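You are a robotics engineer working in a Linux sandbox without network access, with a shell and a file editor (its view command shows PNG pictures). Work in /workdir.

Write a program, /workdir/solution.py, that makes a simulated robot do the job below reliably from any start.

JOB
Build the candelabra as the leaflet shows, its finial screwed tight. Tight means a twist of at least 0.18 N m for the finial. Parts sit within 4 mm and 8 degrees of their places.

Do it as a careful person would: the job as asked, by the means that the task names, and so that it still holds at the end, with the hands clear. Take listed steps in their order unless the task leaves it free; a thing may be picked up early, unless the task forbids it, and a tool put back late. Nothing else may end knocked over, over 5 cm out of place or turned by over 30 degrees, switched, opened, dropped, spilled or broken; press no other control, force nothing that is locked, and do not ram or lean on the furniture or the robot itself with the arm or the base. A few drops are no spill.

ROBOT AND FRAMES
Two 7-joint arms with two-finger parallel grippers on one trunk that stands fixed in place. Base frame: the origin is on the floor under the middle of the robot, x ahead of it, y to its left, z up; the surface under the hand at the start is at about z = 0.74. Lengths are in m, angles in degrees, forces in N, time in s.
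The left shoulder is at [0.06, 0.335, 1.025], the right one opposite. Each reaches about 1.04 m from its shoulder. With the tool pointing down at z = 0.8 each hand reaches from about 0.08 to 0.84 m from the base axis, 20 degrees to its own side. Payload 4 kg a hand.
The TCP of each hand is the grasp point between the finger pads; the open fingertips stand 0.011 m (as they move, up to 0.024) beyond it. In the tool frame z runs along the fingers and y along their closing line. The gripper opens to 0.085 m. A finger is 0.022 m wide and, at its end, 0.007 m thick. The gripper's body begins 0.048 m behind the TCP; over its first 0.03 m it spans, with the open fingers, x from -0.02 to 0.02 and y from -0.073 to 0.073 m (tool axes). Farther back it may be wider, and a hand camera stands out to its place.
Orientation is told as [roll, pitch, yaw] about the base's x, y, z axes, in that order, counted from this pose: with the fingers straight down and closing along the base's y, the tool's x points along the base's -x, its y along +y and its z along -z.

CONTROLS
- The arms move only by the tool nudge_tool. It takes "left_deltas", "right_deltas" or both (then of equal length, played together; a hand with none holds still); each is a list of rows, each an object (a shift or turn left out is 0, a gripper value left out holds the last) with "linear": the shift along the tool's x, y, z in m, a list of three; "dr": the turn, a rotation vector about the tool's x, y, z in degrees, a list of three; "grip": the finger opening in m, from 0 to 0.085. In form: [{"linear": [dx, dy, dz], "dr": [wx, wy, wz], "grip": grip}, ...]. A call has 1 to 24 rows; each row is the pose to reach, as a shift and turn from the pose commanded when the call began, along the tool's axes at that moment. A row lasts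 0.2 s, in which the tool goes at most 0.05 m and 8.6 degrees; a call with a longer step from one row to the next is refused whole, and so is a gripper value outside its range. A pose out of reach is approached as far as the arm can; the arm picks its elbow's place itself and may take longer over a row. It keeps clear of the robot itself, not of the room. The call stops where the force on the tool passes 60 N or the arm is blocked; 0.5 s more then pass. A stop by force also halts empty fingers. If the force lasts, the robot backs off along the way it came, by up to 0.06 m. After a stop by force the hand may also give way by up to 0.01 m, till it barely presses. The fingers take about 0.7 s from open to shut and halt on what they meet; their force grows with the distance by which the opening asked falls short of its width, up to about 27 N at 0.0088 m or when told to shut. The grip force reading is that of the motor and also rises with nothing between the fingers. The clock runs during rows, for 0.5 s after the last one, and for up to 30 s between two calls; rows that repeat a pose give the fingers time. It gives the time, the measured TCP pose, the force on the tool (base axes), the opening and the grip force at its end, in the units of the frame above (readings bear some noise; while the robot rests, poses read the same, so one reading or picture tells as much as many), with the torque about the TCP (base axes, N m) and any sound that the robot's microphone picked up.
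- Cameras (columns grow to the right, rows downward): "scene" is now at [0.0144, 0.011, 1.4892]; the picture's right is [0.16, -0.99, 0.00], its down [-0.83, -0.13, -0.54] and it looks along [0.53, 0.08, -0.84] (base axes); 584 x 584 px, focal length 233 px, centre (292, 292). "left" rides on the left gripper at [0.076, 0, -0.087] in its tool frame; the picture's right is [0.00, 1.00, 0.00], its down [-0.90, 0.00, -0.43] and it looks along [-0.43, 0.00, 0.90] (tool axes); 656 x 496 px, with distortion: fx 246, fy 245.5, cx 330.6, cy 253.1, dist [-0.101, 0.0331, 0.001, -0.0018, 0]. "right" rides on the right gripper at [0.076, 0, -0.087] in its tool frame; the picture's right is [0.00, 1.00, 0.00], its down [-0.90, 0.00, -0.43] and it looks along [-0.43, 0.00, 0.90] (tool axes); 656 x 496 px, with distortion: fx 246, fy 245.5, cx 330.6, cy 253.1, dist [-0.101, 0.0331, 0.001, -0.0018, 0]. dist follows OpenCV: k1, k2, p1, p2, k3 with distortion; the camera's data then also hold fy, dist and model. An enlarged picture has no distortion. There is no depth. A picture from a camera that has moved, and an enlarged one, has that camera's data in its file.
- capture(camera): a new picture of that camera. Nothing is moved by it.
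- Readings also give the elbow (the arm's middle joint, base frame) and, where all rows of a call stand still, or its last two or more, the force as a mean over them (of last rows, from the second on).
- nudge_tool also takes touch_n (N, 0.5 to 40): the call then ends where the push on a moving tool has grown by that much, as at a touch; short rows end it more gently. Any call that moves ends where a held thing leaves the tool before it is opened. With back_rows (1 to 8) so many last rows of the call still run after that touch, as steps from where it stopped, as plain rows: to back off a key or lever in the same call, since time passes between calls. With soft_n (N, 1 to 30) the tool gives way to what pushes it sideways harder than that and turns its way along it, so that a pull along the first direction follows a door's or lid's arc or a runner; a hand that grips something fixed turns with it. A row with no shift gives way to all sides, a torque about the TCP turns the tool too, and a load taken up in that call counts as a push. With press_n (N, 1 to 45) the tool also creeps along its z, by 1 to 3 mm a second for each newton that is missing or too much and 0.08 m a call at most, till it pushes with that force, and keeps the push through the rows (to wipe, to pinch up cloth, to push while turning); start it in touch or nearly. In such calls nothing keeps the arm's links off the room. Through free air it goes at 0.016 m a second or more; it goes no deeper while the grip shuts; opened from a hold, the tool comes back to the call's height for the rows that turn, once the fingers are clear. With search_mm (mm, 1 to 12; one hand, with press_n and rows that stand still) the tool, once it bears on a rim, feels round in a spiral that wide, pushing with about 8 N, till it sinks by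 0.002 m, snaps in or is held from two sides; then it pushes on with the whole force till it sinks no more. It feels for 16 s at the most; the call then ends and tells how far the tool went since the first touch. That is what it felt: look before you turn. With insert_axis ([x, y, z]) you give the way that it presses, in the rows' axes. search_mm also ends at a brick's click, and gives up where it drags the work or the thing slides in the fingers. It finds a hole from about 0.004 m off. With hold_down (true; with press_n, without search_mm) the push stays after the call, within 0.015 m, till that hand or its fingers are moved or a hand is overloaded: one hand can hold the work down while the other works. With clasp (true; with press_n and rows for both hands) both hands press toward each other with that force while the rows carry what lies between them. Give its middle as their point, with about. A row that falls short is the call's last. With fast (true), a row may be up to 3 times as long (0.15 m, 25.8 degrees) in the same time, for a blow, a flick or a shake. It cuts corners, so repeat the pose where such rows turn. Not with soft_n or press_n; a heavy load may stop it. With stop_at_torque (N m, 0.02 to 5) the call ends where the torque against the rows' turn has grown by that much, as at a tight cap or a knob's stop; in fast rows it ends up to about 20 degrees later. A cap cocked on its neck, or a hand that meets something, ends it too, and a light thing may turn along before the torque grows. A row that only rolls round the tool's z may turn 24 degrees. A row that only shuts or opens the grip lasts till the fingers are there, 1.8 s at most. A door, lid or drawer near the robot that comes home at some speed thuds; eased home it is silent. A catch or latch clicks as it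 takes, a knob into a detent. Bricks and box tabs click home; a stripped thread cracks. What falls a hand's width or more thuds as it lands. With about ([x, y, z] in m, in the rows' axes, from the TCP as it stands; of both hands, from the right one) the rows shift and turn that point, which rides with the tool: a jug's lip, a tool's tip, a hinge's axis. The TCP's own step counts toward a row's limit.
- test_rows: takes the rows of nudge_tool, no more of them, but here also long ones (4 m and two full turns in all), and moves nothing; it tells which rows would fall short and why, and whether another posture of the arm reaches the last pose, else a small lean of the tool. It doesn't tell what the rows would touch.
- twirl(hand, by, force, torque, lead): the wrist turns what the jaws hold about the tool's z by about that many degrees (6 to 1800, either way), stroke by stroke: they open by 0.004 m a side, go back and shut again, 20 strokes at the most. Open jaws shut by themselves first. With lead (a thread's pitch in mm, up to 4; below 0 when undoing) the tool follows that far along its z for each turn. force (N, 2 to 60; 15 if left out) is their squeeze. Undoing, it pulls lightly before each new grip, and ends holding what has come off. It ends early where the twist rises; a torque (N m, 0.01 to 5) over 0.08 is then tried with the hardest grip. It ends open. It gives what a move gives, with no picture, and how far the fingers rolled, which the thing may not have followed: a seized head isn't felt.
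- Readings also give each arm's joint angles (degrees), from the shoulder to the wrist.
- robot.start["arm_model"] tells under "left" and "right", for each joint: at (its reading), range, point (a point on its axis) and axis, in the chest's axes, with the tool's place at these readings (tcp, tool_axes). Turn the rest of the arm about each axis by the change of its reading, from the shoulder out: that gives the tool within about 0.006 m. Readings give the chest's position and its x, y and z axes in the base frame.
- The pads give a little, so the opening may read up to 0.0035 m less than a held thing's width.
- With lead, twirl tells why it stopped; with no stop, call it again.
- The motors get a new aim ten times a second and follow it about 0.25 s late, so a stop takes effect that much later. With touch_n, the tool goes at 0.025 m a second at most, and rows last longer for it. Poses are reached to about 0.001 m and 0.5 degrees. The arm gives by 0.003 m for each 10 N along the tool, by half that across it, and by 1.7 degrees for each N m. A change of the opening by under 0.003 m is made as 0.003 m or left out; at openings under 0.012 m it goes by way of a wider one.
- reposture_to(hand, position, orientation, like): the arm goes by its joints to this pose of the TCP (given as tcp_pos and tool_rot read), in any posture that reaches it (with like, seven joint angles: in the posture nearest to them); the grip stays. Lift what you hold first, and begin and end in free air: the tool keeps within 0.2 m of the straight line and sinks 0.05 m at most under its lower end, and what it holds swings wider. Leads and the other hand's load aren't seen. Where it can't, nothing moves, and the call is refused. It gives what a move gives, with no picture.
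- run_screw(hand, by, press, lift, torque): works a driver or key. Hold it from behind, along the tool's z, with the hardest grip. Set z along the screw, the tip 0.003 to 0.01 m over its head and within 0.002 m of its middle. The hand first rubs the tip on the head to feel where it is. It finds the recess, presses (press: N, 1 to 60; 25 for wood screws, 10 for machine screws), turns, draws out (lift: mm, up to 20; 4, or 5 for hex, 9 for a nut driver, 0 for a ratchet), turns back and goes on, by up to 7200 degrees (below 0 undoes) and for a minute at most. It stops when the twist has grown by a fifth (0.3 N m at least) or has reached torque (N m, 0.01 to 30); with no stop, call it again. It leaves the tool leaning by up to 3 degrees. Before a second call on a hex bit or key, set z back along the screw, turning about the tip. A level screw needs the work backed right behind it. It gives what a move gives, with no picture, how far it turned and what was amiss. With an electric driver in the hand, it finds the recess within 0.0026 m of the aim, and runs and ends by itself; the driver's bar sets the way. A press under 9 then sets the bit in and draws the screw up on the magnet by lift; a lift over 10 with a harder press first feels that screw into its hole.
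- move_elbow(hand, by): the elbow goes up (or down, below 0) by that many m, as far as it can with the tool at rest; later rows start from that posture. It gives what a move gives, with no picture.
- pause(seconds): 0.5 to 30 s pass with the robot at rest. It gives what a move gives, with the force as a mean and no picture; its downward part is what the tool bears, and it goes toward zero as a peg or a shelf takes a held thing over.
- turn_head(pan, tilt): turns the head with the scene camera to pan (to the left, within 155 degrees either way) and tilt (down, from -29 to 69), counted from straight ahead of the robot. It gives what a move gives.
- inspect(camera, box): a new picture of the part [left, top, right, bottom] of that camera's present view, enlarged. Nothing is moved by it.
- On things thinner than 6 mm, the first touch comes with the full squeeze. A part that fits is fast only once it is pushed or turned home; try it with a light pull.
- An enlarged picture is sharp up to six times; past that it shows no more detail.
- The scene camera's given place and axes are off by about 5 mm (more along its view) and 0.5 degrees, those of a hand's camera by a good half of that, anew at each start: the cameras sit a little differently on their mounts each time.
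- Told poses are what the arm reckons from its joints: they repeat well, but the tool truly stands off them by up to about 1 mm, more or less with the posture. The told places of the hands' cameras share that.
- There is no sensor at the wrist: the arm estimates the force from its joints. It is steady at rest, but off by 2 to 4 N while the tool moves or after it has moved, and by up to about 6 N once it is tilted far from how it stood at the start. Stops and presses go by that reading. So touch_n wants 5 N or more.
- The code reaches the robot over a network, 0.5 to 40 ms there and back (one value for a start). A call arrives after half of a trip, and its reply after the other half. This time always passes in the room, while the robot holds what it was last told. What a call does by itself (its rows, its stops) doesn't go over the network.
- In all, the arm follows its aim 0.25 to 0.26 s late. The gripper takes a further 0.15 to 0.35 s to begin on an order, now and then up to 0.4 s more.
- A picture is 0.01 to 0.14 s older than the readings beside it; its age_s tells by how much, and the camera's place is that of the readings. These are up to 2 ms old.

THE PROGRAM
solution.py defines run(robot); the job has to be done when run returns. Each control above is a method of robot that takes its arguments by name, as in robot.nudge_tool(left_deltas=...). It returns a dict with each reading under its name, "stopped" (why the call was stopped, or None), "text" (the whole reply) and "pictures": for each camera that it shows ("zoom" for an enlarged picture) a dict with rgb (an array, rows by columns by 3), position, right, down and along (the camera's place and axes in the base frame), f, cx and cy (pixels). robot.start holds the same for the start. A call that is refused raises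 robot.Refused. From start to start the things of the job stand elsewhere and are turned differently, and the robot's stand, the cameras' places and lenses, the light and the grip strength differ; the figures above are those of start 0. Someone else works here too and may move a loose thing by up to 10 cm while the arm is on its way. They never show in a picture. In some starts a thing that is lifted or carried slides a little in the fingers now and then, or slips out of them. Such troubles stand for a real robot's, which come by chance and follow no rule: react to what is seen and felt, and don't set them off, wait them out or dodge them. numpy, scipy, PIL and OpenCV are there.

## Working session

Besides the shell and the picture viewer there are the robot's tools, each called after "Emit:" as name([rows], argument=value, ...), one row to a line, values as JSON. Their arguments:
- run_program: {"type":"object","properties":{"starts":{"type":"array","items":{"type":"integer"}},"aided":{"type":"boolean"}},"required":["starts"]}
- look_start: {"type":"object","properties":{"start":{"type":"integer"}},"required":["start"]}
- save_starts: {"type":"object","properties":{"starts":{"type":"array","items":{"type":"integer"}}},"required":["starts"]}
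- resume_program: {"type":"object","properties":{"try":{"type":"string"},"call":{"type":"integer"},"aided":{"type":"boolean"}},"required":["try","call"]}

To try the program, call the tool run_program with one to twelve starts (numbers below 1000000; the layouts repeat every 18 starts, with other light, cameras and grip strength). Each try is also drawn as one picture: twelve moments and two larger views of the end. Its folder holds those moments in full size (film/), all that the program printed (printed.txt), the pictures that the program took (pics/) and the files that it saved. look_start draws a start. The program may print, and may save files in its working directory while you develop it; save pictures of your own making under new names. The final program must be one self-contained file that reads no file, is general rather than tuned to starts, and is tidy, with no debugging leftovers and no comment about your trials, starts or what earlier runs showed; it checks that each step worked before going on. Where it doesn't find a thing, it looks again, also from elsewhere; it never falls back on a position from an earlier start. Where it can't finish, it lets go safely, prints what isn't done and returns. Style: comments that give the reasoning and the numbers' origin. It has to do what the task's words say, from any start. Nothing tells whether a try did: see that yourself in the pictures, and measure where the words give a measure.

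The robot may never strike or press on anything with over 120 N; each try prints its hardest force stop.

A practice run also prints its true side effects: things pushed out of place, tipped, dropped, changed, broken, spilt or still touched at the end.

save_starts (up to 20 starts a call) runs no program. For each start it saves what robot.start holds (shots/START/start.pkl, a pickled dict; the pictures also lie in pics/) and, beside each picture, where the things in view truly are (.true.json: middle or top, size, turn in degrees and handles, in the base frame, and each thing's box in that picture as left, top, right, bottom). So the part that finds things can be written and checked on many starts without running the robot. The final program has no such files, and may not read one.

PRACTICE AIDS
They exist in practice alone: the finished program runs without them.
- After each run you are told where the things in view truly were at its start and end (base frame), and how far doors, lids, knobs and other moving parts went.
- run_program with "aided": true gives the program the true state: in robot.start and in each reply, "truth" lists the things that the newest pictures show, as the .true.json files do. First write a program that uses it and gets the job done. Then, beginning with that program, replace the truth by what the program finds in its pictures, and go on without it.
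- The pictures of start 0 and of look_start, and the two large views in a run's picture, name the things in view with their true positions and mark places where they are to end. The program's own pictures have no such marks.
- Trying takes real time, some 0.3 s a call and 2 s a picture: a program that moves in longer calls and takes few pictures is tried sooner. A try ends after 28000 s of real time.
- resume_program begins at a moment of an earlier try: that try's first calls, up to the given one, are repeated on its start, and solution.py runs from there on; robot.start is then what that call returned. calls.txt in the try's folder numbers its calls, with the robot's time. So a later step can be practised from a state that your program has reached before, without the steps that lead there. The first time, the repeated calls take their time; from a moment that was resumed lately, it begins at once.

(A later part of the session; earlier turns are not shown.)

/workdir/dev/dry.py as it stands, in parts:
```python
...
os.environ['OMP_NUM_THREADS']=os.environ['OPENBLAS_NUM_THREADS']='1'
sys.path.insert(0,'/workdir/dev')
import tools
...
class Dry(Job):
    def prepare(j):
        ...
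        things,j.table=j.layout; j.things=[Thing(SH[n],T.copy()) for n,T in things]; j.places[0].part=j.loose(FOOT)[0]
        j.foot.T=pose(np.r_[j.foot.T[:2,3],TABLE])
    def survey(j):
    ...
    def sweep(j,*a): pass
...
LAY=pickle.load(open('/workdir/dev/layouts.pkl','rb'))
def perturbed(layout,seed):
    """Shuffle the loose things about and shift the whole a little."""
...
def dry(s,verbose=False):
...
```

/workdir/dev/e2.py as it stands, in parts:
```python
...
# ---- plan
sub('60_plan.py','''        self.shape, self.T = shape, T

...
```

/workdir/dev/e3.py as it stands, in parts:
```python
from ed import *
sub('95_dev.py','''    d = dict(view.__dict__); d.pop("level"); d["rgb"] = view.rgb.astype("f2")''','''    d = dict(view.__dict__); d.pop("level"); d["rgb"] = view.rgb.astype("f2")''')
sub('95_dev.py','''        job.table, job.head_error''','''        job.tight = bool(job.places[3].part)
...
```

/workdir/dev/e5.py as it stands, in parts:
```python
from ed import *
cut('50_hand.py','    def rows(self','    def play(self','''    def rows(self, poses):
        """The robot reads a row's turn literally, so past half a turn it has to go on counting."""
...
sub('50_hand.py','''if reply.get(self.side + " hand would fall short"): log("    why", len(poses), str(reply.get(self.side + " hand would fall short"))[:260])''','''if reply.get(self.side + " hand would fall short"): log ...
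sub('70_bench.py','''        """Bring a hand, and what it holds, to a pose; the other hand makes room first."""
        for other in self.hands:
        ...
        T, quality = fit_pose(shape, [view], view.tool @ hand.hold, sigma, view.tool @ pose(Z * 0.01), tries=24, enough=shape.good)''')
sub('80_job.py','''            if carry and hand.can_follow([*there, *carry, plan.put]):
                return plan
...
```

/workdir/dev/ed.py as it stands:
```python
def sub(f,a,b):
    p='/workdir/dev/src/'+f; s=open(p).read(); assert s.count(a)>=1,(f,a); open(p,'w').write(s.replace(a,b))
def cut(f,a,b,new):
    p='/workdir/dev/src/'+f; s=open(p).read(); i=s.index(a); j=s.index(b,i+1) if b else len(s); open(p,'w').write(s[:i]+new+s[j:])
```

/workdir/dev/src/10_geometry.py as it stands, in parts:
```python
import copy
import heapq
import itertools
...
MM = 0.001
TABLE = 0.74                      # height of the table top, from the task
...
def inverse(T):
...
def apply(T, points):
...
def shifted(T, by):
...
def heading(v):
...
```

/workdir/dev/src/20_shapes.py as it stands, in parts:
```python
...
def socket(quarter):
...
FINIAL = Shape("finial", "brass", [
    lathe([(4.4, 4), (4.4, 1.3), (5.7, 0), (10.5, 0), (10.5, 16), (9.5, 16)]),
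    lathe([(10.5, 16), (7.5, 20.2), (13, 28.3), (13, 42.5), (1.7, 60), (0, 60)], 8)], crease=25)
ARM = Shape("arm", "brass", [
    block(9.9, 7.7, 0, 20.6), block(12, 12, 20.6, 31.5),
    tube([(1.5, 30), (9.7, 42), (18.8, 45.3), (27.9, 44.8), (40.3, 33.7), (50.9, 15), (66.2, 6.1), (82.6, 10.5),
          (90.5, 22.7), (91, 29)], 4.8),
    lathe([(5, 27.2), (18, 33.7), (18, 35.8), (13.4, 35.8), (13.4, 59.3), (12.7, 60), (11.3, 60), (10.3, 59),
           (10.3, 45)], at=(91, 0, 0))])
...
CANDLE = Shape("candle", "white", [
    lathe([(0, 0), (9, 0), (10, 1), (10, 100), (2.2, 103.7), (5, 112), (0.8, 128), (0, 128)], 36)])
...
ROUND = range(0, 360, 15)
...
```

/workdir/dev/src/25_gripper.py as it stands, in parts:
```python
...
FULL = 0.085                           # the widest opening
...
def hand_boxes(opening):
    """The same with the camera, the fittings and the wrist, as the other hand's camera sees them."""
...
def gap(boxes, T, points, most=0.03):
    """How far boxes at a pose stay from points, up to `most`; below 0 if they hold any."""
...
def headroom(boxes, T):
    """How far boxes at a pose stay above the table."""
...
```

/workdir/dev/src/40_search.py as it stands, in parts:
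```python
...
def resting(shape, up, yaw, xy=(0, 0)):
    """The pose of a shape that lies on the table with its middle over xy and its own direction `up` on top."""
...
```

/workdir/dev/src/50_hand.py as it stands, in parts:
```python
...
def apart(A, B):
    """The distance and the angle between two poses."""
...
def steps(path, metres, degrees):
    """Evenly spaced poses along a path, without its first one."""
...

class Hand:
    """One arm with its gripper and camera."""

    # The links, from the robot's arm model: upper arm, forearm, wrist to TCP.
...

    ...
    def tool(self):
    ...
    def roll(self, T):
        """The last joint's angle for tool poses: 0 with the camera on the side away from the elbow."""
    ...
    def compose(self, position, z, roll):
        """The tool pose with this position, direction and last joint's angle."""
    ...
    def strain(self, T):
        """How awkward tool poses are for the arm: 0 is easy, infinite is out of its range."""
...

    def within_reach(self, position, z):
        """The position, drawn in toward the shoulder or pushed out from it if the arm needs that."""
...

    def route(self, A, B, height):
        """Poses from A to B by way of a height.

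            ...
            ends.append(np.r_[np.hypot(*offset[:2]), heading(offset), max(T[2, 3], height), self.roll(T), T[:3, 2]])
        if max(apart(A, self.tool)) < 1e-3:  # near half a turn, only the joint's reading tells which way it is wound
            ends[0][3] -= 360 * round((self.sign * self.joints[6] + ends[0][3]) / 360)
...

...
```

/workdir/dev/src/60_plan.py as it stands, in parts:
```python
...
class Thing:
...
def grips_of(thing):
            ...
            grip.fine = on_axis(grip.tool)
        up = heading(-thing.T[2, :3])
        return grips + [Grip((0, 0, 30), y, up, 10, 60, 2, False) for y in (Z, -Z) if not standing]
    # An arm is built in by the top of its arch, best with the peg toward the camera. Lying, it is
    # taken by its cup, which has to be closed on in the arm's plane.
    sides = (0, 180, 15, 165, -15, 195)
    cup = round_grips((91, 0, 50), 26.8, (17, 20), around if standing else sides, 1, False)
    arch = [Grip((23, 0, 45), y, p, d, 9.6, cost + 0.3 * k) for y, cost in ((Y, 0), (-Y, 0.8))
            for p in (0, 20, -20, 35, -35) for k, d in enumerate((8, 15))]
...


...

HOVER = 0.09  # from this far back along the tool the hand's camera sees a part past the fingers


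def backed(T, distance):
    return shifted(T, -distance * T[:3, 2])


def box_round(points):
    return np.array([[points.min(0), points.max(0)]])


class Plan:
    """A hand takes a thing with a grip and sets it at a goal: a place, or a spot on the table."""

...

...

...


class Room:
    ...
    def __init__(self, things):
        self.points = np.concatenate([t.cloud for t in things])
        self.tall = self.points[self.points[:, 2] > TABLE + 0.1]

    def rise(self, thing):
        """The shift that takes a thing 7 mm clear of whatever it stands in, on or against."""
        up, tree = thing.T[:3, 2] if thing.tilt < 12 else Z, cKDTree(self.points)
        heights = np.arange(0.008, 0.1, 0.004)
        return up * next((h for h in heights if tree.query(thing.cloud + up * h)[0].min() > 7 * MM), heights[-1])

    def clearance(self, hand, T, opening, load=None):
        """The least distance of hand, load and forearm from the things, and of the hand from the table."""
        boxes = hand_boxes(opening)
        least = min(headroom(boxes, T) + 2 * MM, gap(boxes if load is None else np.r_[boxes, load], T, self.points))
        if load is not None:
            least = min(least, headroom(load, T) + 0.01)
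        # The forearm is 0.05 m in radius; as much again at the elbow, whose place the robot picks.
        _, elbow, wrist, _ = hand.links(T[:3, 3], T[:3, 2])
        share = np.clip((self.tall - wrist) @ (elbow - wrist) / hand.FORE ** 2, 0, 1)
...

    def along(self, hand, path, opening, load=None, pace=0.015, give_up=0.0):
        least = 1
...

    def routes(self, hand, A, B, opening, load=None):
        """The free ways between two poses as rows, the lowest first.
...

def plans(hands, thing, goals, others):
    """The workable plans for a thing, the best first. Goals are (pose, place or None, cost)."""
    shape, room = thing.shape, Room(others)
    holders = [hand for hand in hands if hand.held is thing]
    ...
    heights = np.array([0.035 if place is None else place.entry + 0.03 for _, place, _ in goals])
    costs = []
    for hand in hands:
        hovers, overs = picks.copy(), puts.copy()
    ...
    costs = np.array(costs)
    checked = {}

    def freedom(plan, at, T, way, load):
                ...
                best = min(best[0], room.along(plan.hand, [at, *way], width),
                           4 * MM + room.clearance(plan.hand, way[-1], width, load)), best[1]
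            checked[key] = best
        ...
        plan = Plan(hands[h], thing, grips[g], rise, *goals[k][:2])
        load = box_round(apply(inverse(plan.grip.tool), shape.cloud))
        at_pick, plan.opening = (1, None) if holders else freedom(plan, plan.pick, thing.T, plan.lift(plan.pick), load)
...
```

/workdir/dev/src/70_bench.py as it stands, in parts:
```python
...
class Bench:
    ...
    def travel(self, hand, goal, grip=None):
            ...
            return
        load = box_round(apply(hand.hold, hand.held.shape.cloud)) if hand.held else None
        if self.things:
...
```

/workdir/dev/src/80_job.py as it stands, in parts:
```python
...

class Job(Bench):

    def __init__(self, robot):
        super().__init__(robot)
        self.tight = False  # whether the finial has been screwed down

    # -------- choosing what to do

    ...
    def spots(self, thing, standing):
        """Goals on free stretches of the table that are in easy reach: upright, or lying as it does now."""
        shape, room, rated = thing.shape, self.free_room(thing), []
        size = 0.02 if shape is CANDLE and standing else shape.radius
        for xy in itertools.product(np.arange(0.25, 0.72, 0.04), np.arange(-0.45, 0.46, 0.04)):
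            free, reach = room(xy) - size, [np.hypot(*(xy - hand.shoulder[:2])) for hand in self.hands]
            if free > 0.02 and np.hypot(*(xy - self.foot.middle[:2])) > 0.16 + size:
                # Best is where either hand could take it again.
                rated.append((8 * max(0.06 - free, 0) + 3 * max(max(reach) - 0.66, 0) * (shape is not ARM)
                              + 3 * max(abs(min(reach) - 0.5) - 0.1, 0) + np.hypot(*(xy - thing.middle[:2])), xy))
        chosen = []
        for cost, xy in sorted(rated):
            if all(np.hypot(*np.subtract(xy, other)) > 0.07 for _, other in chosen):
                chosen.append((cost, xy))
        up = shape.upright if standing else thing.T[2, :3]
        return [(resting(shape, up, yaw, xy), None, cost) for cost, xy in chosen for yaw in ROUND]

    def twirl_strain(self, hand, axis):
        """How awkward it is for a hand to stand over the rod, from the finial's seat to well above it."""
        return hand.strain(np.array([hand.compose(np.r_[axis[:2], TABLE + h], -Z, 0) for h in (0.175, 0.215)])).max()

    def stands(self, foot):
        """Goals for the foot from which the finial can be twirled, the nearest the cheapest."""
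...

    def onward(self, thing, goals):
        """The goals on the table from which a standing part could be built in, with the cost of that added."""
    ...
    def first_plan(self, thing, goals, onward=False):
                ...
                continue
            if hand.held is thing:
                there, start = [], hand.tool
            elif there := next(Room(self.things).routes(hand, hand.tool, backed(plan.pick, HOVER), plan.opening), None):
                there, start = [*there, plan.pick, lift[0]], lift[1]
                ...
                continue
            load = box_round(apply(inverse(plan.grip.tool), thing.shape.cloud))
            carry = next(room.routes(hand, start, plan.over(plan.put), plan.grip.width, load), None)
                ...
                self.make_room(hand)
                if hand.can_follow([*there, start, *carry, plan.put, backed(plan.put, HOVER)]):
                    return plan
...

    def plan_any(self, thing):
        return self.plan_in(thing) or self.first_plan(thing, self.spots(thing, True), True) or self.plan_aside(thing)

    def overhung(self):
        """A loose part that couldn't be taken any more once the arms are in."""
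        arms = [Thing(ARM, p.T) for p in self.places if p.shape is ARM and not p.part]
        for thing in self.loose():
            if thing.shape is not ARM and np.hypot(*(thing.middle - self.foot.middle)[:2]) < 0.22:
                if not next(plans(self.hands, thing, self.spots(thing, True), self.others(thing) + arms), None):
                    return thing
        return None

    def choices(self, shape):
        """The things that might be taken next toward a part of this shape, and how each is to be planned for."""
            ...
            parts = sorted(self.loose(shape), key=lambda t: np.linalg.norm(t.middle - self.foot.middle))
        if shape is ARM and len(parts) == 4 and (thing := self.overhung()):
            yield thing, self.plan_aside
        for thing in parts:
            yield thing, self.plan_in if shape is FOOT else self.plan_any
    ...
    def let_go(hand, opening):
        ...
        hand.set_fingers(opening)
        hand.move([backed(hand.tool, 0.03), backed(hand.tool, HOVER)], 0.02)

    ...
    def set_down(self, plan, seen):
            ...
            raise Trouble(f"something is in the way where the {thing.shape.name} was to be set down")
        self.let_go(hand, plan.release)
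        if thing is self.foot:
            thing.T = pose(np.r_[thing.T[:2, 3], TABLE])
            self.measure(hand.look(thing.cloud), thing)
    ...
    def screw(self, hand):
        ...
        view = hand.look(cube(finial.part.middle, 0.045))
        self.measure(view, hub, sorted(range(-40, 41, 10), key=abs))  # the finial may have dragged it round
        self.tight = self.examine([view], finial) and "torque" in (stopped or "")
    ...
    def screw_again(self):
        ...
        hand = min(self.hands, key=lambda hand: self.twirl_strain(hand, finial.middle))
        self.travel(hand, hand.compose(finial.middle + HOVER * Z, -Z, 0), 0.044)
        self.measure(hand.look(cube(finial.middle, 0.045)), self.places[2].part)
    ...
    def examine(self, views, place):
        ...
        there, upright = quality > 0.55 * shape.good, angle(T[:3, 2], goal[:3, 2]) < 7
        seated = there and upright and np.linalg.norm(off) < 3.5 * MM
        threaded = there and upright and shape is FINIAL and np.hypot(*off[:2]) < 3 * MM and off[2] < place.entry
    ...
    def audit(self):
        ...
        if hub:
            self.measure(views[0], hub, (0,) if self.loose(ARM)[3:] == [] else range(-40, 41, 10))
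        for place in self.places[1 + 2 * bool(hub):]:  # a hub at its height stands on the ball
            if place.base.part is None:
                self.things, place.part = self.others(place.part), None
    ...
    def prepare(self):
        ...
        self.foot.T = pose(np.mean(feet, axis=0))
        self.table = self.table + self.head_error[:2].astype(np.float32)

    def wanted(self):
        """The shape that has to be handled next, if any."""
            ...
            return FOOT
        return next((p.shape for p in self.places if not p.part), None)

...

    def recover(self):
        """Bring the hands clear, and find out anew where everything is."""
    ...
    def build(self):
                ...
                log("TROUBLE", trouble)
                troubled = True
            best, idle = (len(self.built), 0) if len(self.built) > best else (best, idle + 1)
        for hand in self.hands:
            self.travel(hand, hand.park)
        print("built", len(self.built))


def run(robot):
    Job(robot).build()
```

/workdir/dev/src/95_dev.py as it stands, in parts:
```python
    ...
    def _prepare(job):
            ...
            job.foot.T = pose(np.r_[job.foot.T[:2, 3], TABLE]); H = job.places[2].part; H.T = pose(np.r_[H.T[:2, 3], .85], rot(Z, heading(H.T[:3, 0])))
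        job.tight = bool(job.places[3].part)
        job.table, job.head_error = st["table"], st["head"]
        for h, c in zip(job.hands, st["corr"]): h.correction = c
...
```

```bash
cd /workdir/dev; cat > /tmp/e.py <<'EOF'
import sys; sys.path.insert(0,'/workdir/dev')
from ed import *
f='60_plan.py'
cut(f,"def box_round(points):","class Plan:","")
sub(f,'''        self.tall = self.points[self.points[:, 2] > TABLE + 0.1]
''','''        self.tall = self.points[self.points[:, 2] > TABLE + 0.1]
        self.tree = cKDTree(self.points)

    def distance(self, points):
        """How near some points come to the things, up to 35 mm."""
        return self.tree.query(points, distance_upper_bound=0.035)[0].min(initial=0.035)
''')
cut(f,"        up, tree = thing.T","    def clearance",'''        up, heights = thing.T[:3, 2] if thing.tilt < 12 else Z, np.arange(0.008, 0.1, 0.004)
        return up * next((h for h in heights if self.distance(thing.cloud + up * h) > 7 * MM), heights[-1])

''')
cut(f,"    def clearance(self","        # The forearm is",'''    def clearance(self, hand, T, opening, load=None):
        """The least distance of hand, forearm and load (points in the tool frame) from the things and the table."""
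        boxes = hand_boxes(opening)
        least = min(headroom(boxes, T) + 2 * MM, gap(boxes, T, self.points))
        if load is not None:
            load = apply(T, load)
            least = min(least, self.distance(load) - 4 * MM, load[:, 2].min() - TABLE + 0.005)
''')
sub(f,"load = box_round(apply(inverse(plan.grip.tool), shape.cloud))","load = apply(inverse(plan.grip.tool), shape.cloud)")
sub(f,"4 * MM + room.clearance(plan.hand, way[-1], width, load)),","room.clearance(plan.hand, way[-1], width, load)),")
sub(f,'''        up = heading(-thing.T[2, :3])
        return grips + [Grip((0, 0, 30), y, up, 10, 60, 2, False) for y in (Z, -Z) if not standing]''',
'''        down = heading(-thing.T[2, :3])  # held from end to end, it can only be laid down elsewhere
        return grips + [Grip((0, 0, 30), y, down + lean, depth, 60, 2, False) for y in (Z, -Z)
                        for lean in (0, 20, -20, 35, -35) for depth in (8, 13) if not standing]''')
sub(f,'''    # An arm is built in by the top of its arch, best with the peg toward the camera. Lying, it is
    # taken by its cup, which has to be closed on in the arm's plane.''','''    # An arm is built in by the top of its arch, with the peg toward the camera, which then sees the
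    # socket. Lying, it is taken by its cup, which has to be closed on in the arm's plane.''')
sub(f,"9.6, cost + 0.3 * k) for y, cost in ((Y, 0), (-Y, 0.8))","9.6, 0.3 * k, y is Y) for y in (Y, -Y)")
sub('70_bench.py',"load = box_round(apply(hand.hold, hand.held.shape.cloud)) if","load = apply(hand.hold, hand.held.shape.cloud) if")
f='80_job.py'
sub(f,"load = box_round(apply(inverse(plan.grip.tool), thing.shape.cloud))","load = apply(inverse(plan.grip.tool), thing.shape.cloud)")
cut(f,"    def onward(self","            if hand.held is thing:",'''    def onward(self, thing, goals, finals):
        """Those goals on the table from which a part could go on to one of the final ones, with that cost added."""
        if not goals or not finals:
            return []
        poses, ends = (np.array([goal[0] for goal in some]) for some in (goals, finals))
        room, costs = Room(self.others(thing)), np.full(len(goals), np.inf)
        grips = [grip for grip in grips_of(Thing(thing.shape, poses[0])) if grip.fine or finals[0][1] is None]
        for hand, grip in itertools.product(self.hands, grips):
            puts = ends @ grip.tool
            strains = hand.strain(puts)
            for k in np.argsort(strains)[:4]:
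                if np.isfinite(strains[k]) and room.clearance(hand, puts[k], grip.width + 0.009) > 3 * MM:
                    costs = np.minimum(costs, hand.strain(poses @ grip.tool) + strains[k] + grip.cost)
                    break
        return [(T, None, cost + more) for (T, _, cost), more in zip(goals, costs) if np.isfinite(more)]

    def first_plan(self, thing, goals):
        """The best plan that the robot itself thinks it can follow."""
        room = Room(self.others(thing))
        for plan in itertools.islice(plans(self.hands, thing, goals, self.others(thing)), 30):
            hand, lift = plan.hand, plan.lift(plan.pick)
''')
cut(f,"    def plan_any(self","    def overhung",'''    def plan_any(self, thing):
        """Build a part in; else stand it where that can be done; else lay it where it can be stood up."""
        if plan := self.plan_in(thing):
            return plan
        upright = self.spots(thing, True)
        plan = self.first_plan(thing, self.onward(thing, upright, self.seats(thing)))
        if plan or thing.tilt < 35:
            return plan
        return self.first_plan(thing, upright) or self.first_plan(thing, self.onward(thing, self.spots(thing, False), upright))

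''')
sub(f,'''        self.tight = False  # whether the finial has been screwed down
''','''        self.tight = False  # whether the finial has been screwed down
        self.used = []      # the spots where parts have been set down
''')
sub(f,'''                # Best is where either hand could take it again.
                rated.append((8 * max(0.06 - free, 0) + 3 * max(max(reach) - 0.66, 0) * (shape is not ARM)
                              + 3 * max(abs(min(reach) - 0.5) - 0.1, 0) + np.hypot(*(xy - thing.middle[:2])), xy))''',
'''                # A spot that was used before may be the reason why the part has to be moved again.
                again = sum(np.hypot(*(xy - other)) < 0.1 for other in self.used)
                rated.append((8 * max(0.06 - free, 0) + 3 * max(abs(min(reach) - 0.5) - 0.1, 0) + 0.5 * again
                              + np.hypot(*(xy - thing.middle[:2])), xy))''')
sub(f,'''        self.let_go(hand, plan.release)
        if thing is self.foot:''','''        self.let_go(hand, plan.release)
        self.used.append(thing.middle[:2])
        if thing is self.foot:''')
EOF
python3 /tmp/e.py; timeout 575 python3 dry.py 3 4 5 7 8 9 10 11 13 14 16
```

```text
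3 built 16 picks 17 trouble 0 why 0 nocarry 0 resets 3 t 296 cpu 38 
5 built 16 picks 18 trouble 0 why 0 nocarry 2 resets 6 t 327 cpu 45 
4 built 16 picks 22 trouble 0 why 0 nocarry 60 resets 11 t 457 cpu 86 
7 built 16 picks 18 trouble 0 why 2 nocarry 0 resets 9 t 352 cpu 42 
9 built 6 picks 7 trouble 9 why 72 nocarry 0 resets 3 t 141 cpu 31 
8 built 16 picks 17 trouble 0 why 0 nocarry 91 resets 2 t 306 cpu 91 
10 built 16 picks 16 trouble 0 why 0 nocarry 0 resets 2 t 303 cpu 38 
11 built 16 picks 17 trouble 0 why 0 nocarry 0 resets 3 t 298 cpu 42 
13 built 16 picks 18 trouble 0 why 0 nocarry 0 resets 8 t 333 cpu 49 
14 built 16 picks 16 trouble 0 why 0 nocarry 0 resets 0 t 292 cpu 32 
16 built 16 picks 17 trouble 0 why 0 nocarry 0 resets 5 t 336 cpu 35 
```

```bash
cd /workdir/dev; grep -v gripped /tmp/dry9.txt | cut -c1-140 | uniq -c | tail -n +12| head -22; cat > dbg.py <<'EOF'
from dry import *
def explain(room,hand,A,B,opening,load=None):
    ends = [room.clearance(hand, T, opening, load) for T in (A, B)]; print('ends',np.round(ends,3),np.round(A[:3,3],3),np.round(A[:3,2],2),round(hand.roll(A)),'->',np.round(B[:3,3],3),np.round(B[:3,2],2),round(hand.roll(B)))
    for height in np.arange(min(A[2, 3], B[2, 3]), TABLE + 0.46, 0.07):
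        path = hand.route(A, B, height); poses = steps(path, 0.02, 10)
        sl=[room.clearance(hand,T,opening,load)-min(0.012, *(end - 2 * MM + 0.1 * apart(T, E)[0] for end, E in zip(ends, (A, B)))) for T in poses]
        print(round(height,2),''.join('.x'[int(s<0)] for s in sl),round(min(sl),3))
R=Room.routes; N=[0]
def routes(room,*a):
    n=0
    for p in R(room,*a): n+=1; yield p
    if not n:
        N[0]+=1; explain(room,*a)
        if N[0]==int(sys.argv[2]): os._exit(0)
Room.routes=routes
dry(int(sys.argv[1]))
EOF
python3 -u dbg.py 8 1; python3 -u dbg.py 4 1
```

```text
      1 79      to [26.0, 73.0, 2.0, 45.0, 49.0, 91.0, -125.0]
      1 79 plan finial left tilt 0 0 roll 102 104 open 0.044 0.044 cost 0.09 to [0.612 0.046 0.876] True rise 0.008
      1 81 plan finial left tilt 0 0 roll 102 104 open 0.044 0.044 cost 0.05 to [0.612 0.046 0.876] True rise 0.008
      1 93 TWIRL None torque [0.6117 0.0465 0.919 ]
      1 95 plan arm left tilt 2 0 roll -94 -28 open 0.028 0.028 cost 0.44 to [0.6   0.063 0.856] True rise 0.008
      1 102 plan arm left tilt 2 0 roll -94 -28 open 0.028 0.028 cost 0.13 to [0.6   0.063 0.856] True rise 0.008
      1 114   ELBOW [4.0, 50.0, -56.0, 56.0, 39.0, 91.0, 8.0]
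      1 114      to [27.0, 40.0, 4.0, 57.0, -3.0, 83.0, 32.0]
      1 119 plan arm right tilt 3 0 roll -90 -1 open 0.028 0.028 cost 0.63 to [0.595 0.035 0.856] True rise 0.008
      1 123 plan arm right tilt 3 0 roll -90 -1 open 0.028 0.028 cost 0.16 to [0.595 0.035 0.856] True rise 0.008
      1 136 plan arm right tilt 32 57 roll -26 144 open 0.045 0.045 cost 5.57 to [ 0.661 -0.356  0.741] False rise 0.012
      1 136     why right 4 (row 3/4 short [  0.  82. -25.   3.   3. 117. -32.]
      2 136     why right 5 (row 4/5 short [  0.  82. -25.   3.   3. 117. -32.]
      1 136     why right 5 (row 4/5 short [  0.  82. -25.   3.   2. 117. -32.]
      1 136     why right 6 (row 5/6 short [  0.  82. -25.   3.   2. 117. -32.]
      1 136     why right 7 (row 3/7 short [ -3.  48. -30.  34.  -2. 117. -36.]
      1 136     why right 8 (row 3/8 short [  2.  43. -31.  34.   0. 117. -31.]
      1 136     why right 8 (row 3/8 short [  6.  39. -31.  34.   3. 117. -26.]
      1 136 TROUBLE no free way for the right hand
      1 141 plan arm right tilt 32 57 roll -26 144 open 0.045 0.045 cost 5.78 to [ 0.661 -0.356  0.741] False rise 0.012
      2 141     why right 9 (row 8/9 short [  0.  82. -21.   3.  -1. 117. -32.]
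      1 141     why right 9 (row 8/9 short [  0.  82. -21.   3.  -2. 117. -32.]
ends [0.017 0.019] [0.532 0.189 0.809] [ 0.49 -0.08 -0.87] 90 -> [ 0.707 -0.07   0.964] [ 0.38 -0.32 -0.87] 98
0.81 xxxxxxxxxxxxxxxxx. -0.032
0.88 ..xxxxxxxxxxxxxxxx.. -0.018
0.95 ..xxxx.xxxx.xxxxx...... -0.015
1.02 ..xxxx....................... -0.007
1.09 ..xxxxx............................. -0.01
1.16 ..xxxxx.................................... -0.015
ends [0.028 0.019] [0.526 0.067 0.809] [ 0.25 -0.43 -0.87] 57 -> [ 0.591 -0.171  0.964] [ 0.09 -0.49 -0.87] 61
0.81 ..xxxxxxxxxxxx. -0.029
0.88 ...xxxxxxx.xxxxx. -0.016
0.95 ...xxxxxxxx......... -0.011
1.02 ...xxxx................... -0.012
1.09 ...xxxx......................... -0.012
1.16 ...xxxx................................ -0.012
```

```bash
cd /workdir/dev; grep plan /tmp/dry4.txt | awk 'NR%2==0' | cut -c1-125 | grep -v True; grep -n -B1 -A1 "no carry" /tmp/dry4.txt | grep -v "no carry" | cut -c1-100; cat > /tmp/e.py <<'EOF'
import sys; sys.path.insert(0,'/workdir/dev')
from ed import *
f='60_plan.py'
cut(f,"def plans(hands","    shape, room =",'''def plans(hands, thing, goals, others, troubles=0):
    """The workable plans for a thing, the best first. Goals are (pose, place or None, cost).

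    After troubles the grips' costs are shuffled a little, so that what failed isn't simply repeated.
    """
''')
cut(f,"    costs = []\n    for hand in hands:","    checked = {}",'''    random, costs = np.random.default_rng(troubles), []
    for hand in hands:
        def strain(T, heights):
            """The worst of a pose, the one above it, and the one drawn back from it."""
            above, back = T.copy(), T.copy()
            above[..., 2, 3] += heights
            back[..., :3, 3] -= HOVER * T[..., :3, 2]
            return np.max([hand.strain(t) for t in (T, above, back)], axis=0)

        # Turning and travelling cost time, and the hand that is at work already is the nearer one.
        rolls = hand.roll(picks)
        first = (strain(picks, 0.06) + [g.cost for g in grips] + min(troubles, 4) * 0.4 * random.random(len(grips))
                 + abs(rolls - hand.roll(hand.tool)) / 900 + np.linalg.norm(thing.middle - hand.tool[:3, 3]) / 2)
        first = np.zeros(1) if holders else first
        costs.append(first[:, None] + strain(puts, heights) + [g[2] for g in goals] + abs(hand.roll(puts) - rolls[:, None]) / 900)
    costs = np.array(costs)
''')
f='80_job.py'
sub(f,"plans(self.hands, thing, goals, self.others(thing)), 30)","plans(self.hands, thing, goals, self.others(thing), self.troubles), 30)")
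sub(f,'''        self.used = []  ''','''        self.troubles = 0   # how many there have been since the last part went in
        self.used = []  ''')
sub(f,'''                troubled = True
            best, idle = (len(self.built), 0) if len(self.built) > best else (best, idle + 1)''','''                troubled = True
                self.troubles += 1
            idle += 1
            if len(self.built) > best:
                best, idle, self.troubles = len(self.built), 0, 0''')
EOF
python3 /tmp/e.py; (python3 dry.py 9 18 19 20 21 22 23 24 25 26 27 28 29 31 32 34 36 37 38 39 40 41 42 43 44 45 46 47 49 50 52 > /tmp/dryall.txt 2>&1 &) ; sleep 560; cat /tmp/dryall.txt
```

```text
21 plan foot right tilt 30 30 roll -75 -81 open 0.026 0.026 cost 1.22 to [ 0.65  -0.047  0.74 ] False rise 0.008
67 plan finial left tilt 2 2 roll 38 68 open 0.044 0.044 cost 1.48 to [0.602 0.361 0.754] False rise 0.008
83 plan finial left tilt 35 57 roll -137 -25 open 0.044 0.044 cost 2.42 to [0.45 0.15 0.74] False rise 0.008
133 plan arm left tilt 33 58 roll -38 -136 open 0.045 0.045 cost 4.08 to [0.741 0.296 0.741] False rise 0.008
159 plan arm right tilt 32 57 roll 8 141 open 0.045 0.045 cost 3.77 to [ 0.333 -0.007  0.741] False rise 0.008
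227 plan arm left tilt 2 2 roll -11 -8 open 0.028 0.028 cost 0.74 to [ 0.436 -0.136  0.741] False rise 0.008
296 plan dish right tilt 30 30 roll 71 78 open 0.077 0.068 cost 1.53 to [0.57 0.15 0.74] False rise 0.008
56-288      to [22.0, 39.0, 2.0, 63.0, -14.0, 62.0, -140.0]
87-288 plan dish right tilt 30 30 roll 67 78 open 0.077 0.068 cost 1.85 to [0.57 0.15 0.74] False ri
118-296 plan dish right tilt 30 30 roll 71 78 open 0.077 0.068 cost 1.53 to [0.57 0.15 0.74] False r
9 built 6 picks 20 trouble 0 why 0 nocarry 0 resets 3 t 300 cpu 29 
18 built 16 picks 16 trouble 0 why 0 nocarry 0 resets 5 t 292 cpu 29 
20 built 16 picks 18 trouble 0 why 0 nocarry 0 resets 6 t 312 cpu 29 
19 built 16 picks 18 trouble 0 why 0 nocarry 0 resets 8 t 317 cpu 33 
21 built 16 picks 16 trouble 0 why 0 nocarry 0 resets 5 t 285 cpu 34 
22 built 16 picks 20 trouble 0 why 0 nocarry 1 resets 7 t 419 cpu 53 
23 built 16 picks 18 trouble 0 why 0 nocarry 0 resets 10 t 343 cpu 31 
24 built 16 picks 17 trouble 0 why 0 nocarry 0 resets 5 t 300 cpu 34 
25 built 16 picks 18 trouble 0 why 0 nocarry 0 resets 5 t 346 cpu 35 
26 built 7 picks 19 trouble 0 why 0 nocarry 0 resets 6 t 299 cpu 28 
27 built 6 picks 16 trouble 0 why 0 nocarry 0 resets 6 t 248 cpu 20 
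29 built 16 picks 17 trouble 0 why 0 nocarry 0 resets 5 t 310 cpu 33 
28 built 16 picks 17 trouble 0 why 0 nocarry 24 resets 4 t 313 cpu 44 
32 built 16 picks 16 trouble 0 why 0 nocarry 0 resets 0 t 300 cpu 26 
31 built 16 picks 18 trouble 0 why 0 nocarry 0 resets 12 t 336 cpu 43 
34 built 16 picks 18 trouble 0 why 0 nocarry 0 resets 3 t 320 cpu 26 
36 built 16 picks 17 trouble 0 why 0 nocarry 0 resets 4 t 296 cpu 26 
37 built 16 picks 18 trouble 0 why 0 nocarry 0 resets 6 t 326 cpu 33 
38 built 16 picks 18 trouble 0 why 0 nocarry 0 resets 6 t 336 cpu 38 
40 built 3 picks 12 trouble 0 why 0 nocarry 0 resets 1 t 191 cpu 15 
39 built 16 picks 19 trouble 0 why 0 nocarry 0 resets 7 t 363 cpu 46 
41 built 16 picks 18 trouble 0 why 0 nocarry 0 resets 5 t 364 cpu 36 
42 built 16 picks 17 trouble 0 why 0 nocarry 0 resets 8 t 331 cpu 39 
43 built 16 picks 18 trouble 0 why 0 nocarry 8 resets 9 t 348 cpu 43 
45 built 16 picks 19 trouble 0 why 0 nocarry 0 resets 3 t 393 cpu 77 
44 built 16 picks 18 trouble 0 why 0 nocarry 168 resets 0 t 317 cpu 128 
46 built 16 picks 16 trouble 0 why 0 nocarry 5 resets 5 t 306 cpu 39 
```

```bash
cd /workdir/dev; for s in 9 26 27 40; do echo == $s; grep -E "plan" /tmp/dry$s.txt | awk 'NR%2==0' | cut -c1-118 | tail -11 | head -5; done; tail -4 /tmp/dryall.txt; python3 -c "
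from dry import *
for s in 9,26,27,40:
  for n,T in (LAY[s] if s<18 else perturbed(LAY[s%18],s))[0]:
    if n in('foot','finial','arm'): print(s,n,show(T,SH[n]))"
```

```text
== 9
159 plan arm left tilt 2 0 roll -94 -28 open 0.028 0.028 cost 0.13 to [0.6   0.063 0.856] True rise 0.008
180 plan arm right tilt 3 0 roll -90 -1 open 0.028 0.028 cost 0.21 to [0.595 0.035 0.856] True rise 0.008
195 plan arm right tilt 8 8 roll -51 -66 open 0.045 0.045 cost 3.72 to [ 0.351 -0.443  0.747] False rise 0.012
208 plan arm right tilt 2 2 roll -97 -91 open 0.028 0.028 cost 1.22 to [ 0.704 -0.221  0.741] False rise 0.012
219 plan arm right tilt 2 2 roll -91 -85 open 0.028 0.028 cost 1.18 to [ 0.65  -0.463  0.741] False rise 0.008
== 26
156 plan arm right tilt 17 29 roll 48 110 open 0.045 0.045 cost 1.7 to [ 0.676 -0.416  0.741] False rise 0.008
178 plan arm left tilt 1 0 roll 118 -27 open 0.028 0.028 cost 0.39 to [0.601 0.06  0.856] True rise 0.008
200 plan arm right tilt 2 2 roll -59 -60 open 0.028 0.028 cost 0.43 to [ 0.556 -0.416  0.741] False rise 0.008
210 plan arm right tilt 2 2 roll -60 -60 open 0.028 0.028 cost 0.81 to [ 0.556 -0.416  0.741] False rise 0.008
221 plan arm right tilt 2 2 roll -60 -59 open 0.028 0.028 cost 0.93 to [ 0.676 -0.416  0.741] False rise 0.008
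== 27
99 plan arm left tilt 2 0 roll 8 -27 open 0.028 0.028 cost 0.1 to [0.598 0.058 0.856] True rise 0.008
119 plan arm right tilt 23 20 roll -14 -2 open 0.028 0.028 cost 0.34 to [0.593 0.029 0.856] True rise 0.008
133 plan arm right tilt 7 7 roll -37 -96 open 0.045 0.045 cost 3.46 to [ 0.603 -0.334  0.747] False rise 0.012
146 plan arm right tilt 2 2 roll -86 -81 open 0.028 0.028 cost 0.51 to [ 0.53  -0.503  0.741] False rise 0.008
158 plan arm right tilt 44 45 roll -46 129 open 0.045 0.045 cost 3.43 to [ 0.741 -0.156  0.741] False rise 0.008
== 40
33 plan ball right tilt 30 30 roll -64 -75 open 0.067 0.067 cost 0.87 to [ 0.653 -0.047  0.8  ] True rise 0.008
46 plan hub right tilt 0 0 roll -81 -47 open 0.078 0.078 cost 0.78 to [ 0.653 -0.047  0.85 ] True rise 0.008
67 plan finial left tilt 2 2 roll -35 -73 open 0.044 0.044 cost 1.49 to [0.643 0.379 0.754] False rise 0.008
83 plan finial left tilt 35 57 roll 131 23 open 0.044 0.044 cost 2.58 to [0.37 0.11 0.74] False rise 0.008
100 plan finial left tilt 0 0 roll 26 27 open 0.044 0.044 cost 0.8 to [0.49 0.15 0.74] False rise 0.008
45 built 16 picks 19 trouble 0 why 0 nocarry 0 resets 3 t 393 cpu 77 
44 built 16 picks 18 trouble 0 why 0 nocarry 168 resets 0 t 317 cpu 128 
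46 built 16 picks 16 trouble 0 why 0 nocarry 5 resets 5 t 306 cpu 39 
47 built 16 picks 17 trouble 0 why 0 nocarry 0 resets 3 t 300 cpu 41 
9 foot [611.4  46.4 814.7] yaw -3.0 tilt 0.2
9 arm [ 466.7 -290.2  772.1] yaw 85.9 tilt 1.8
9 arm [ 679.7 -132.   770.5] yaw 109.9 tilt 2.8
9 arm [453.7 -43.2 767.1] yaw 39.8 tilt 1.5
9 arm [ 576.5 -215.3  758.9] yaw 64.1 tilt 88.6
9 finial [803.  338.7 752. ] yaw 128.7 tilt 89.6
26 foot [613.2  43.  812.8] yaw 27.3 tilt 0.3
26 arm [ 388.4 -274.2  761.1] yaw -121.2 tilt 1.3
26 arm [754.2 248.8 761.1] yaw -60.5 tilt 2.0
26 arm [ 580.3 -152.7  766.4] yaw 2.8 tilt 3.9
26 arm [ 661.  -318.6  767.2] yaw 96.0 tilt 15.8
26 finial [655.5 354.2 751.9] yaw -105.3 tilt 89.5
27 foot [609.4  40.5 814.7] yaw 40.6 tilt 0.2
27 arm [ 526.5 -339.6  772.1] yaw 90.9 tilt 1.8
27 arm [ 745.7 -114.4  770.5] yaw -169.7 tilt 2.8
27 arm [485.1 -23.4 767.1] yaw 145.6 tilt 1.5
27 arm [ 576.5 -215.3  758.9] yaw 64.1 tilt 88.6
27 finial [802.6 338.6 752. ] yaw 126.8 tilt 89.6
40 foot [687.4 -38.  812.8] yaw -26.9 tilt 0.5
40 arm [ 300.3 -176.9  765.2] yaw -174.5 tilt 1.9
40 arm [ 593.8 -500.2  765.6] yaw 100.4 tilt 2.7
40 arm [400.1 -40.3 747.6] yaw 92.7 tilt 88.9
40 arm [ 573.5 -118.3  751.2] yaw 138.2 tilt 89.1
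40 finial [666.3 350.3 751.8] yaw 51.2 tilt 91.6
```

```bash
cd /workdir/dev; pkill -f dry.py; cat > /tmp/e.py <<'EOF'
import sys; sys.path.insert(0,'/workdir/dev')
from ed import *
f='60_plan.py'
cut(f,"HOVER = 0.09","class Plan:","")
cut(f,"        def strain(T, heights):","        # Turning and","")
sub(f,"first = (strain(picks, 0.06) +","first = (hand.strain_about(picks) +")
sub(f,"costs.append(first[:, None] + strain(puts, heights) + [g[2] for g in goals] + abs(hand.roll(puts) - rolls[:, None]) / 900)",
"costs.append(first[:, None] + hand.strain_about(puts, heights) + [g[2] for g in goals]\n                     + abs(hand.roll(puts) - rolls[:, None]) / 900)")
f='50_hand.py'
sub(f,'''class Hand:
    """One arm with its gripper and camera."""
''','''def backed(T, distance):
    return shifted(T, -distance * T[:3, 2])


HOVER = 0.09  # from this far back along the tool the hand's camera sees a part past the fingers


class Hand:
    """One arm with its gripper and camera."""
''')
sub(f,"    def within_reach(self",'''    def strain_about(self, T, heights=0.05):
        """The worst strain of tool poses, of those above them, and of those drawn back from them."""
        above, back = T.copy(), T.copy()
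        above[..., 2, 3] += heights
        back[..., :3, 3] -= 0.05 * T[..., :3, 2]
        return np.max([self.strain(t) for t in (T, above, back)], axis=0)

    def hover(self, T):
        """The pose from which a grip is approached and to which it is left: as far back as the arm allows."""
        return next((backed(T, d) for d in (HOVER, 0.07) if np.isfinite(self.strain(backed(T, d)))), backed(T, 0.05))

    def within_reach(self''')
f='80_job.py'
sub(f,"backed(plan.pick, HOVER)","hand.hover(plan.pick)")
sub(f,"hand, hover = plan.hand, hand.hover(plan.pick)","hand, hover = plan.hand, plan.hand.hover(plan.pick)")
sub(f,"backed(plan.put, HOVER)","hand.hover(plan.put)")
sub(f,"backed(hand.tool, HOVER)","hand.hover(hand.tool)")
sub(f,"hand.compose(finial.middle + HOVER * Z, -Z, 0), 0.044","hand.hover(hand.compose(finial.middle + 0.013 * Z, -Z, 0)), 0.044")
sub(f,"strains = hand.strain(puts)","strains = hand.strain_about(puts)")
sub(f,"hand.strain(poses @ grip.tool)","hand.strain_about(poses @ grip.tool)")
cut(f,'''        """How awkward it is for a hand to stand over the rod''',"    def stands(",'''        """How awkward it is for a hand to hold the finial straight over the start of the thread."""
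        return hand.strain_about(hand.compose(np.r_[axis[:2], TABLE + 0.186], -Z, 0))

''')
cut(f,"        shape, room, rated = thing.shape, self.free_room","    def twirl_strain",'''        shape, room, rated = thing.shape, self.free_room(thing), []
        size = 0.02 if shape is CANDLE and standing else shape.radius
        for xy in itertools.product(np.arange(0.25, 0.72, 0.03), np.arange(-0.45, 0.46, 0.03)):
            if (free := room(xy)) > 0.02 + min(size, 0.035):
                reach = [np.hypot(*(xy - hand.shoulder[:2])) for hand in self.hands]
                under_the_arms = np.hypot(*(xy - self.foot.middle[:2])) < 0.16 + size
                # A spot that was used before may be the reason why the part has to be moved again.
                again = sum(np.hypot(*(xy - other)) < 0.1 for other in self.used)
                rated.append((8 * max(0.06 + size - free, 0) + 3 * max(abs(min(reach) - 0.5) - 0.1, 0) + under_the_arms
                              + 0.5 * again + np.hypot(*(xy - thing.middle[:2])), max(reach) < 0.68, xy))
        chosen = []
        for cost, shared, xy in sorted(rated):  # closer together where a part can pass from hand to hand
            if all(np.hypot(*np.subtract(xy, other)) > (0.04 if shared else 0.08) for _, other in chosen):
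                chosen.append((cost, xy))
        up, around = shape.upright if standing else thing.T[2, :3], Room(self.others(thing))
        goals = [(resting(shape, up, yaw, xy), None, cost) for cost, xy in chosen for yaw in ROUND]
        return [goal for goal in goals if around.distance(apply(goal[0], shape.cloud[::4])) > 0.018]

''')
EOF
python3 /tmp/e.py; timeout 580 python3 dry.py 9 26 27 40 4 3 22 45
```

```text
9 built 16 picks 20 trouble 0 why 0 nocarry 100 resets 5 t 384 cpu 96 
26 built 16 picks 19 trouble 0 why 0 nocarry 53 resets 2 t 355 cpu 99 
40 built 16 picks 20 trouble 0 why 0 nocarry 15 resets 6 t 382 cpu 87 
27 built 16 picks 20 trouble 0 why 0 nocarry 46 resets 7 t 364 cpu 131 
3 built 16 picks 18 trouble 0 why 0 nocarry 3 resets 3 t 306 cpu 40 
4 built 16 picks 21 trouble 0 why 0 nocarry 73 resets 8 t 407 cpu 109 
22 built 16 picks 22 trouble 3 why 2 nocarry 1 resets 12 t 448 cpu 83 
45 built 16 picks 19 trouble 0 why 0 nocarry 0 resets 3 t 378 cpu 81 
```

```bash
cd /workdir/dev; grep -B3 TROUBLE /tmp/dry22.txt | cut -c1-130; for s in 9 4 26; do grep -E "no carry|plan" /tmp/dry$s.txt | uniq -c | grep -A1 "no carry" | cut -c1-120 | head -6; done;  python3 -u dbg.py 9 1
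```

```text
264 plan dish right tilt 30 30 roll 60 56 open 0.077 0.077 cost 1.04 to [ 0.583 -0.136  0.891] True rise 0.008
269   gripped 0.059000000000000004 [39.0, 59.0, -28.0, 83.0, 63.0, 64.0, 48.0]
271     why right 9 (row 5/9 short [ 31.  37. -20.  35.  43. 117.  57.]
271 TROUBLE no free way for the right hand
271   ELBOW [40.0, 54.0, -30.0, 82.0, 60.0, 69.0, 51.0]
271      to [58.0, 50.0, 3.0, 83.0, 35.0, 54.0, 66.0]
271 TROUBLE no free way for the right hand
272 TROUBLE no free way for the right hand
     50 238   no carry left
      1 238 plan dish left tilt 45 45 roll -105 -129 open 0.077 0.077 cost 3.32 to [0.64 0.18 0.74] False rise 0.008
     50 242   no carry left
      1 242 plan dish left tilt 45 45 roll -105 -129 open 0.077 0.077 cost 3.22 to [0.64 0.18 0.74] False rise 0.008
     30 238   no carry right
      1 238 plan dish right tilt 30 30 roll 55 44 open 0.077 0.077 cost 1.61 to [ 0.46 -0.    0.74] False rise 0.008
     30 246   no carry right
      1 246 plan dish right tilt 30 30 roll 55 44 open 0.077 0.077 cost 1.31 to [ 0.46 -0.    0.74] False rise 0.008
     13 257   no carry right
      1 257 plan dish right tilt 0 0 roll 17 17 open 0.077 0.077 cost 0.21 to [ 0.586 -0.138  0.891] True rise 0.008
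     22 187   no carry right
      1 193 plan dish left tilt 30 30 roll 54 53 open 0.077 0.077 cost 1.43 to [0.549 0.134 0.891] True rise 0.008
--
     15 210   no carry left
      1 214 plan dish right tilt 45 45 roll 80 85 open 0.077 0.077 cost 2.42 to [0.704 0.107 0.891] True rise 0.008
--
ends [0.026 0.02 ] [0.776 0.14  0.803] [ 0.23 -0.67 -0.71] -105 -> [0.699 0.163 0.964] [ 0.06 -0.7  -0.71] -103
0.8 .xxxxxxxx. -0.016
0.87 .xxxxxxxx. -0.015
0.94 .xxxxx...... -0.01
1.01 .xxxx............ -0.011
1.08 .xxxx................... -0.011
1.15 .xxxxxx....................... -0.013
```

```bash
cd /workdir/dev; cat > /tmp/e.py <<'EOF'
import sys; sys.path.insert(0,'/workdir/dev')
from ed import *
f='60_plan.py'
cut(f,"    def routes(self, hand, A, B","def plans(",'''    def sidestep(self, hand, T, opening, load):
        """The nearest pose beside T from which the way up is free, if there is one."""
        least = min(0.012, self.clearance(hand, T, opening, load) - 2 * MM)
        for distance, bearing in [(0, 0), *itertools.product((0.04, 0.08, 0.12), range(0, 360, 45))]:
            S = shifted(T, distance * along(bearing))
            if (np.isfinite(hand.strain(S)) and self.along(hand, [S, shifted(S, 0.15 * Z)], opening, load, 0.018) > 0.018
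                    and self.along(hand, [T, S], opening, load, least) > least):
                return S
        return T

    def routes(self, hand, A, B, opening, load=None):
        """The free ways between two poses as rows: first the wide and low ones, last those round a corner.

        The arm follows 0.25 s late and cuts corners by about half a row, so narrow ways get short rows.
        """
        ends = [self.clearance(hand, T, opening, load) for T in (A, B)]
        for spare, widening, round_corners in ((0.025, 0.3, False), (0.012, 0.1, False), (0.012, 0, True)):
            out, back = (self.sidestep(hand, T, opening, load) if round_corners else T for T in (A, B))
            for height in np.arange(min(A[2, 3], B[2, 3]), TABLE + 0.46, 0.035):
                path = [A, *hand.route(out, back, height), B]
                if all(self.clearance(hand, T, opening, load)
                       > min(spare, *(end - 2 * MM + widening * apart(T, E)[0] for end, E in zip(ends, (A, B))))
                       for T in steps(path, 0.02, 10)):
                    yield steps(path, 1.8 * spare, 8)


''')
cut(f,"    def along(self","    def sidestep",'''    def along(self, hand, path, opening, load=None, enough=0.0):
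        """The least clearance along a path; the search ends at the first that isn't enough."""
        least = 1
        for T in [path[0]] + steps(path, 0.015, 8):
            least = min(least, self.clearance(hand, T, opening, load))
            if least < enough:
                break
        return least

''')
sub('50_hand.py',"if max(apart(A, self.tool)) < 1e-3:  #","if apart(A, self.tool)[1] < 0.01:  #")
f='80_job.py'
cut(f,"    def overhung(self","    def choices(",'''    def overhung(self):
        """The loose parts that a hand couldn't reach straight from above once the arms are in."""
        arms = cKDTree(np.concatenate([apply(p.T, ARM.cloud) for p in self.places if p.shape is ARM])[:, :2])
        return [t for t in self.loose() if t.shape is not ARM and arms.query(t.middle[:2])[0] < 0.075]

''')
sub(f,'''        if shape is ARM and len(parts) == 4 and (thing := self.overhung()):
            yield thing, self.plan_aside
''','''        if shape is ARM and len(self.built) == 4:
            for thing in self.overhung():
                yield thing, self.plan_aside
''')
sub(f,"np.linalg.norm(off) < 3.5 * MM","np.linalg.norm(off) < 5 * MM")
sub(f,'''        if hub:
            self.measure(views[0], hub, (0,) if self.loose(ARM)[3:] == [] else range(-40, 41, 10))
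''','''        if hub:
            self.measure(views[0], hub, (0,) if len(self.built) > 4 else QUARTER)
''')
sub(f,"sorted(range(-40, 41, 10), key=abs))","QUARTER)")
sub(f,'''class Job(Bench):
''','''QUARTER = sorted(range(-40, 41, 10), key=abs)  # turns that cover the hub's quarter-turn symmetry


class Job(Bench):
''')
cut(f,"    def recover(self):","def run(robot)",'''    def draw_back(self, hand):
        """Get a hand, and what it still holds, out from between the things."""
        if hand.held and hand.opening < 0.5 * hand.grip.width:
            hand.held = None
            hand.set_fingers(0.03)
        room = Room(self.others(hand.held))
        if hand.held:
            hand.move([shifted(hand.tool, room.rise(hand.held))], 0.008)
        if room.clearance(hand, hand.tool, hand.opening) < 0.02:
            hand.move([backed(hand.tool, 0.05)], 0.01)
        hand.untangle()

    def recover(self):
        """Bring the hands clear, and find out anew where everything is."""
        for hand in self.hands:
            with contextlib.suppress(Trouble):  # as far as it gets; the next move plans from there
                self.draw_back(hand)
        unseen = self.survey()
        if (hand := self.holder) and (plan := self.plan_aside(hand.held)):
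            self.deliver(plan)
        if not self.holder:
            self.audit()
            self.sweep([thing.middle for thing in unseen])

    def leave(self, hand):
        """Set down what a hand still holds, on a free spot or else straight below, and park the hand."""
        with contextlib.suppress(Trouble):
            if hand.held and (plan := self.plan_aside(hand.held)):
                self.deliver(plan)
        with contextlib.suppress(Trouble):
            if hand.held:
                drop = hand.held.cloud[:, 2].min() - TABLE + 2 * MM
                hand.play(steps([hand.tool, shifted(hand.tool, -drop * Z)], 3 * MM, 8), touch_n=6)
                self.let_go(hand, min(hand.opening + 0.012, FULL))
            self.travel(hand, hand.park)

    def build(self):
        """Work on until a last look finds all built, or until ten steps in a row have added nothing."""
        best = idle = 0
        troubled = done = False
        while idle < 10 and not done:
            if self.ready and not troubled and not self.holder: checkpoint(self)
            try:
                if not self.ready:
                    self.prepare()
                elif troubled:
                    self.recover()
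                troubled = False
                if self.wanted():
                    self.advance()
                else:
                    self.audit()
                    done = not self.wanted()
            except Trouble as trouble:
                print("Looking again:", trouble)
                log("TROUBLE", trouble)
                troubled = True
                self.troubles += 1
            idle += 1
            if len(self.built) > best:
                best, idle, self.troubles = len(self.built), 0, 0
        for hand in sorted(self.hands, key=lambda hand: hand is not self.holder):
            self.leave(hand)
        undone = [f"place the {p.shape.name}" for p in self.places if not p.part] + ["tighten the finial"] * (not self.tight)
        print("Not done: " + ", ".join(undone or ["the last check"]) + "." if not done else "The candelabra is built.")


''')
sub(f,'''        self.table = self.table + self.head_error[:2].astype(np.float32)
''','''        self.table = self.table + self.head_error[:2].astype(np.float32)
        self.ready = True
''')
sub(f,'''        self.tight = False  #''','''        self.ready = False  # whether the things are found and the cameras calibrated
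        self.tight = False  #''')
sub(f,'''        return next((p.shape for p in self.places if not p.part), None)''','''        return next((p.shape for p in self.places if not p.part or (p.shape is FINIAL and not self.tight)), None)''')
sub('10_geometry.py',"import copy\n","import contextlib\nimport copy\n")
sub('95_dev.py',"        job.tight = bool(job.places[3].part)\n","        job.tight = bool(job.places[3].part); job.ready = True\n")
EOF
python3 /tmp/e.py; sed -i 's/        j.foot.T=pose(np.r_\[j.foot.T\[:2,3\],TABLE\])/&; j.ready=True/' dry.py; timeout 580 python3 dry.py 9 26 27 40 4 8 22 44; ./mk.sh
```

```text
9 built 16 picks 20 trouble 0 why 0 nocarry 0 resets 5 t 389 cpu 52 
26 built 16 picks 22 trouble 0 why 0 nocarry 0 resets 3 t 394 cpu 73 
27 built 16 picks 19 trouble 0 why 0 nocarry 0 resets 6 t 352 cpu 47 
40 built 16 picks 22 trouble 0 why 0 nocarry 0 resets 5 t 414 cpu 64 
4 built 16 picks 22 trouble 0 why 0 nocarry 0 resets 4 t 432 cpu 60 
8 built 16 picks 18 trouble 0 why 0 nocarry 0 resets 4 t 318 cpu 43 
44 built 16 picks 18 trouble 0 why 0 nocarry 0 resets 4 t 316 cpu 45 
22 built 16 picks 21 trouble 0 why 0 nocarry 0 resets 7 t 435 cpu 68 
1972 ../solution.py
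```

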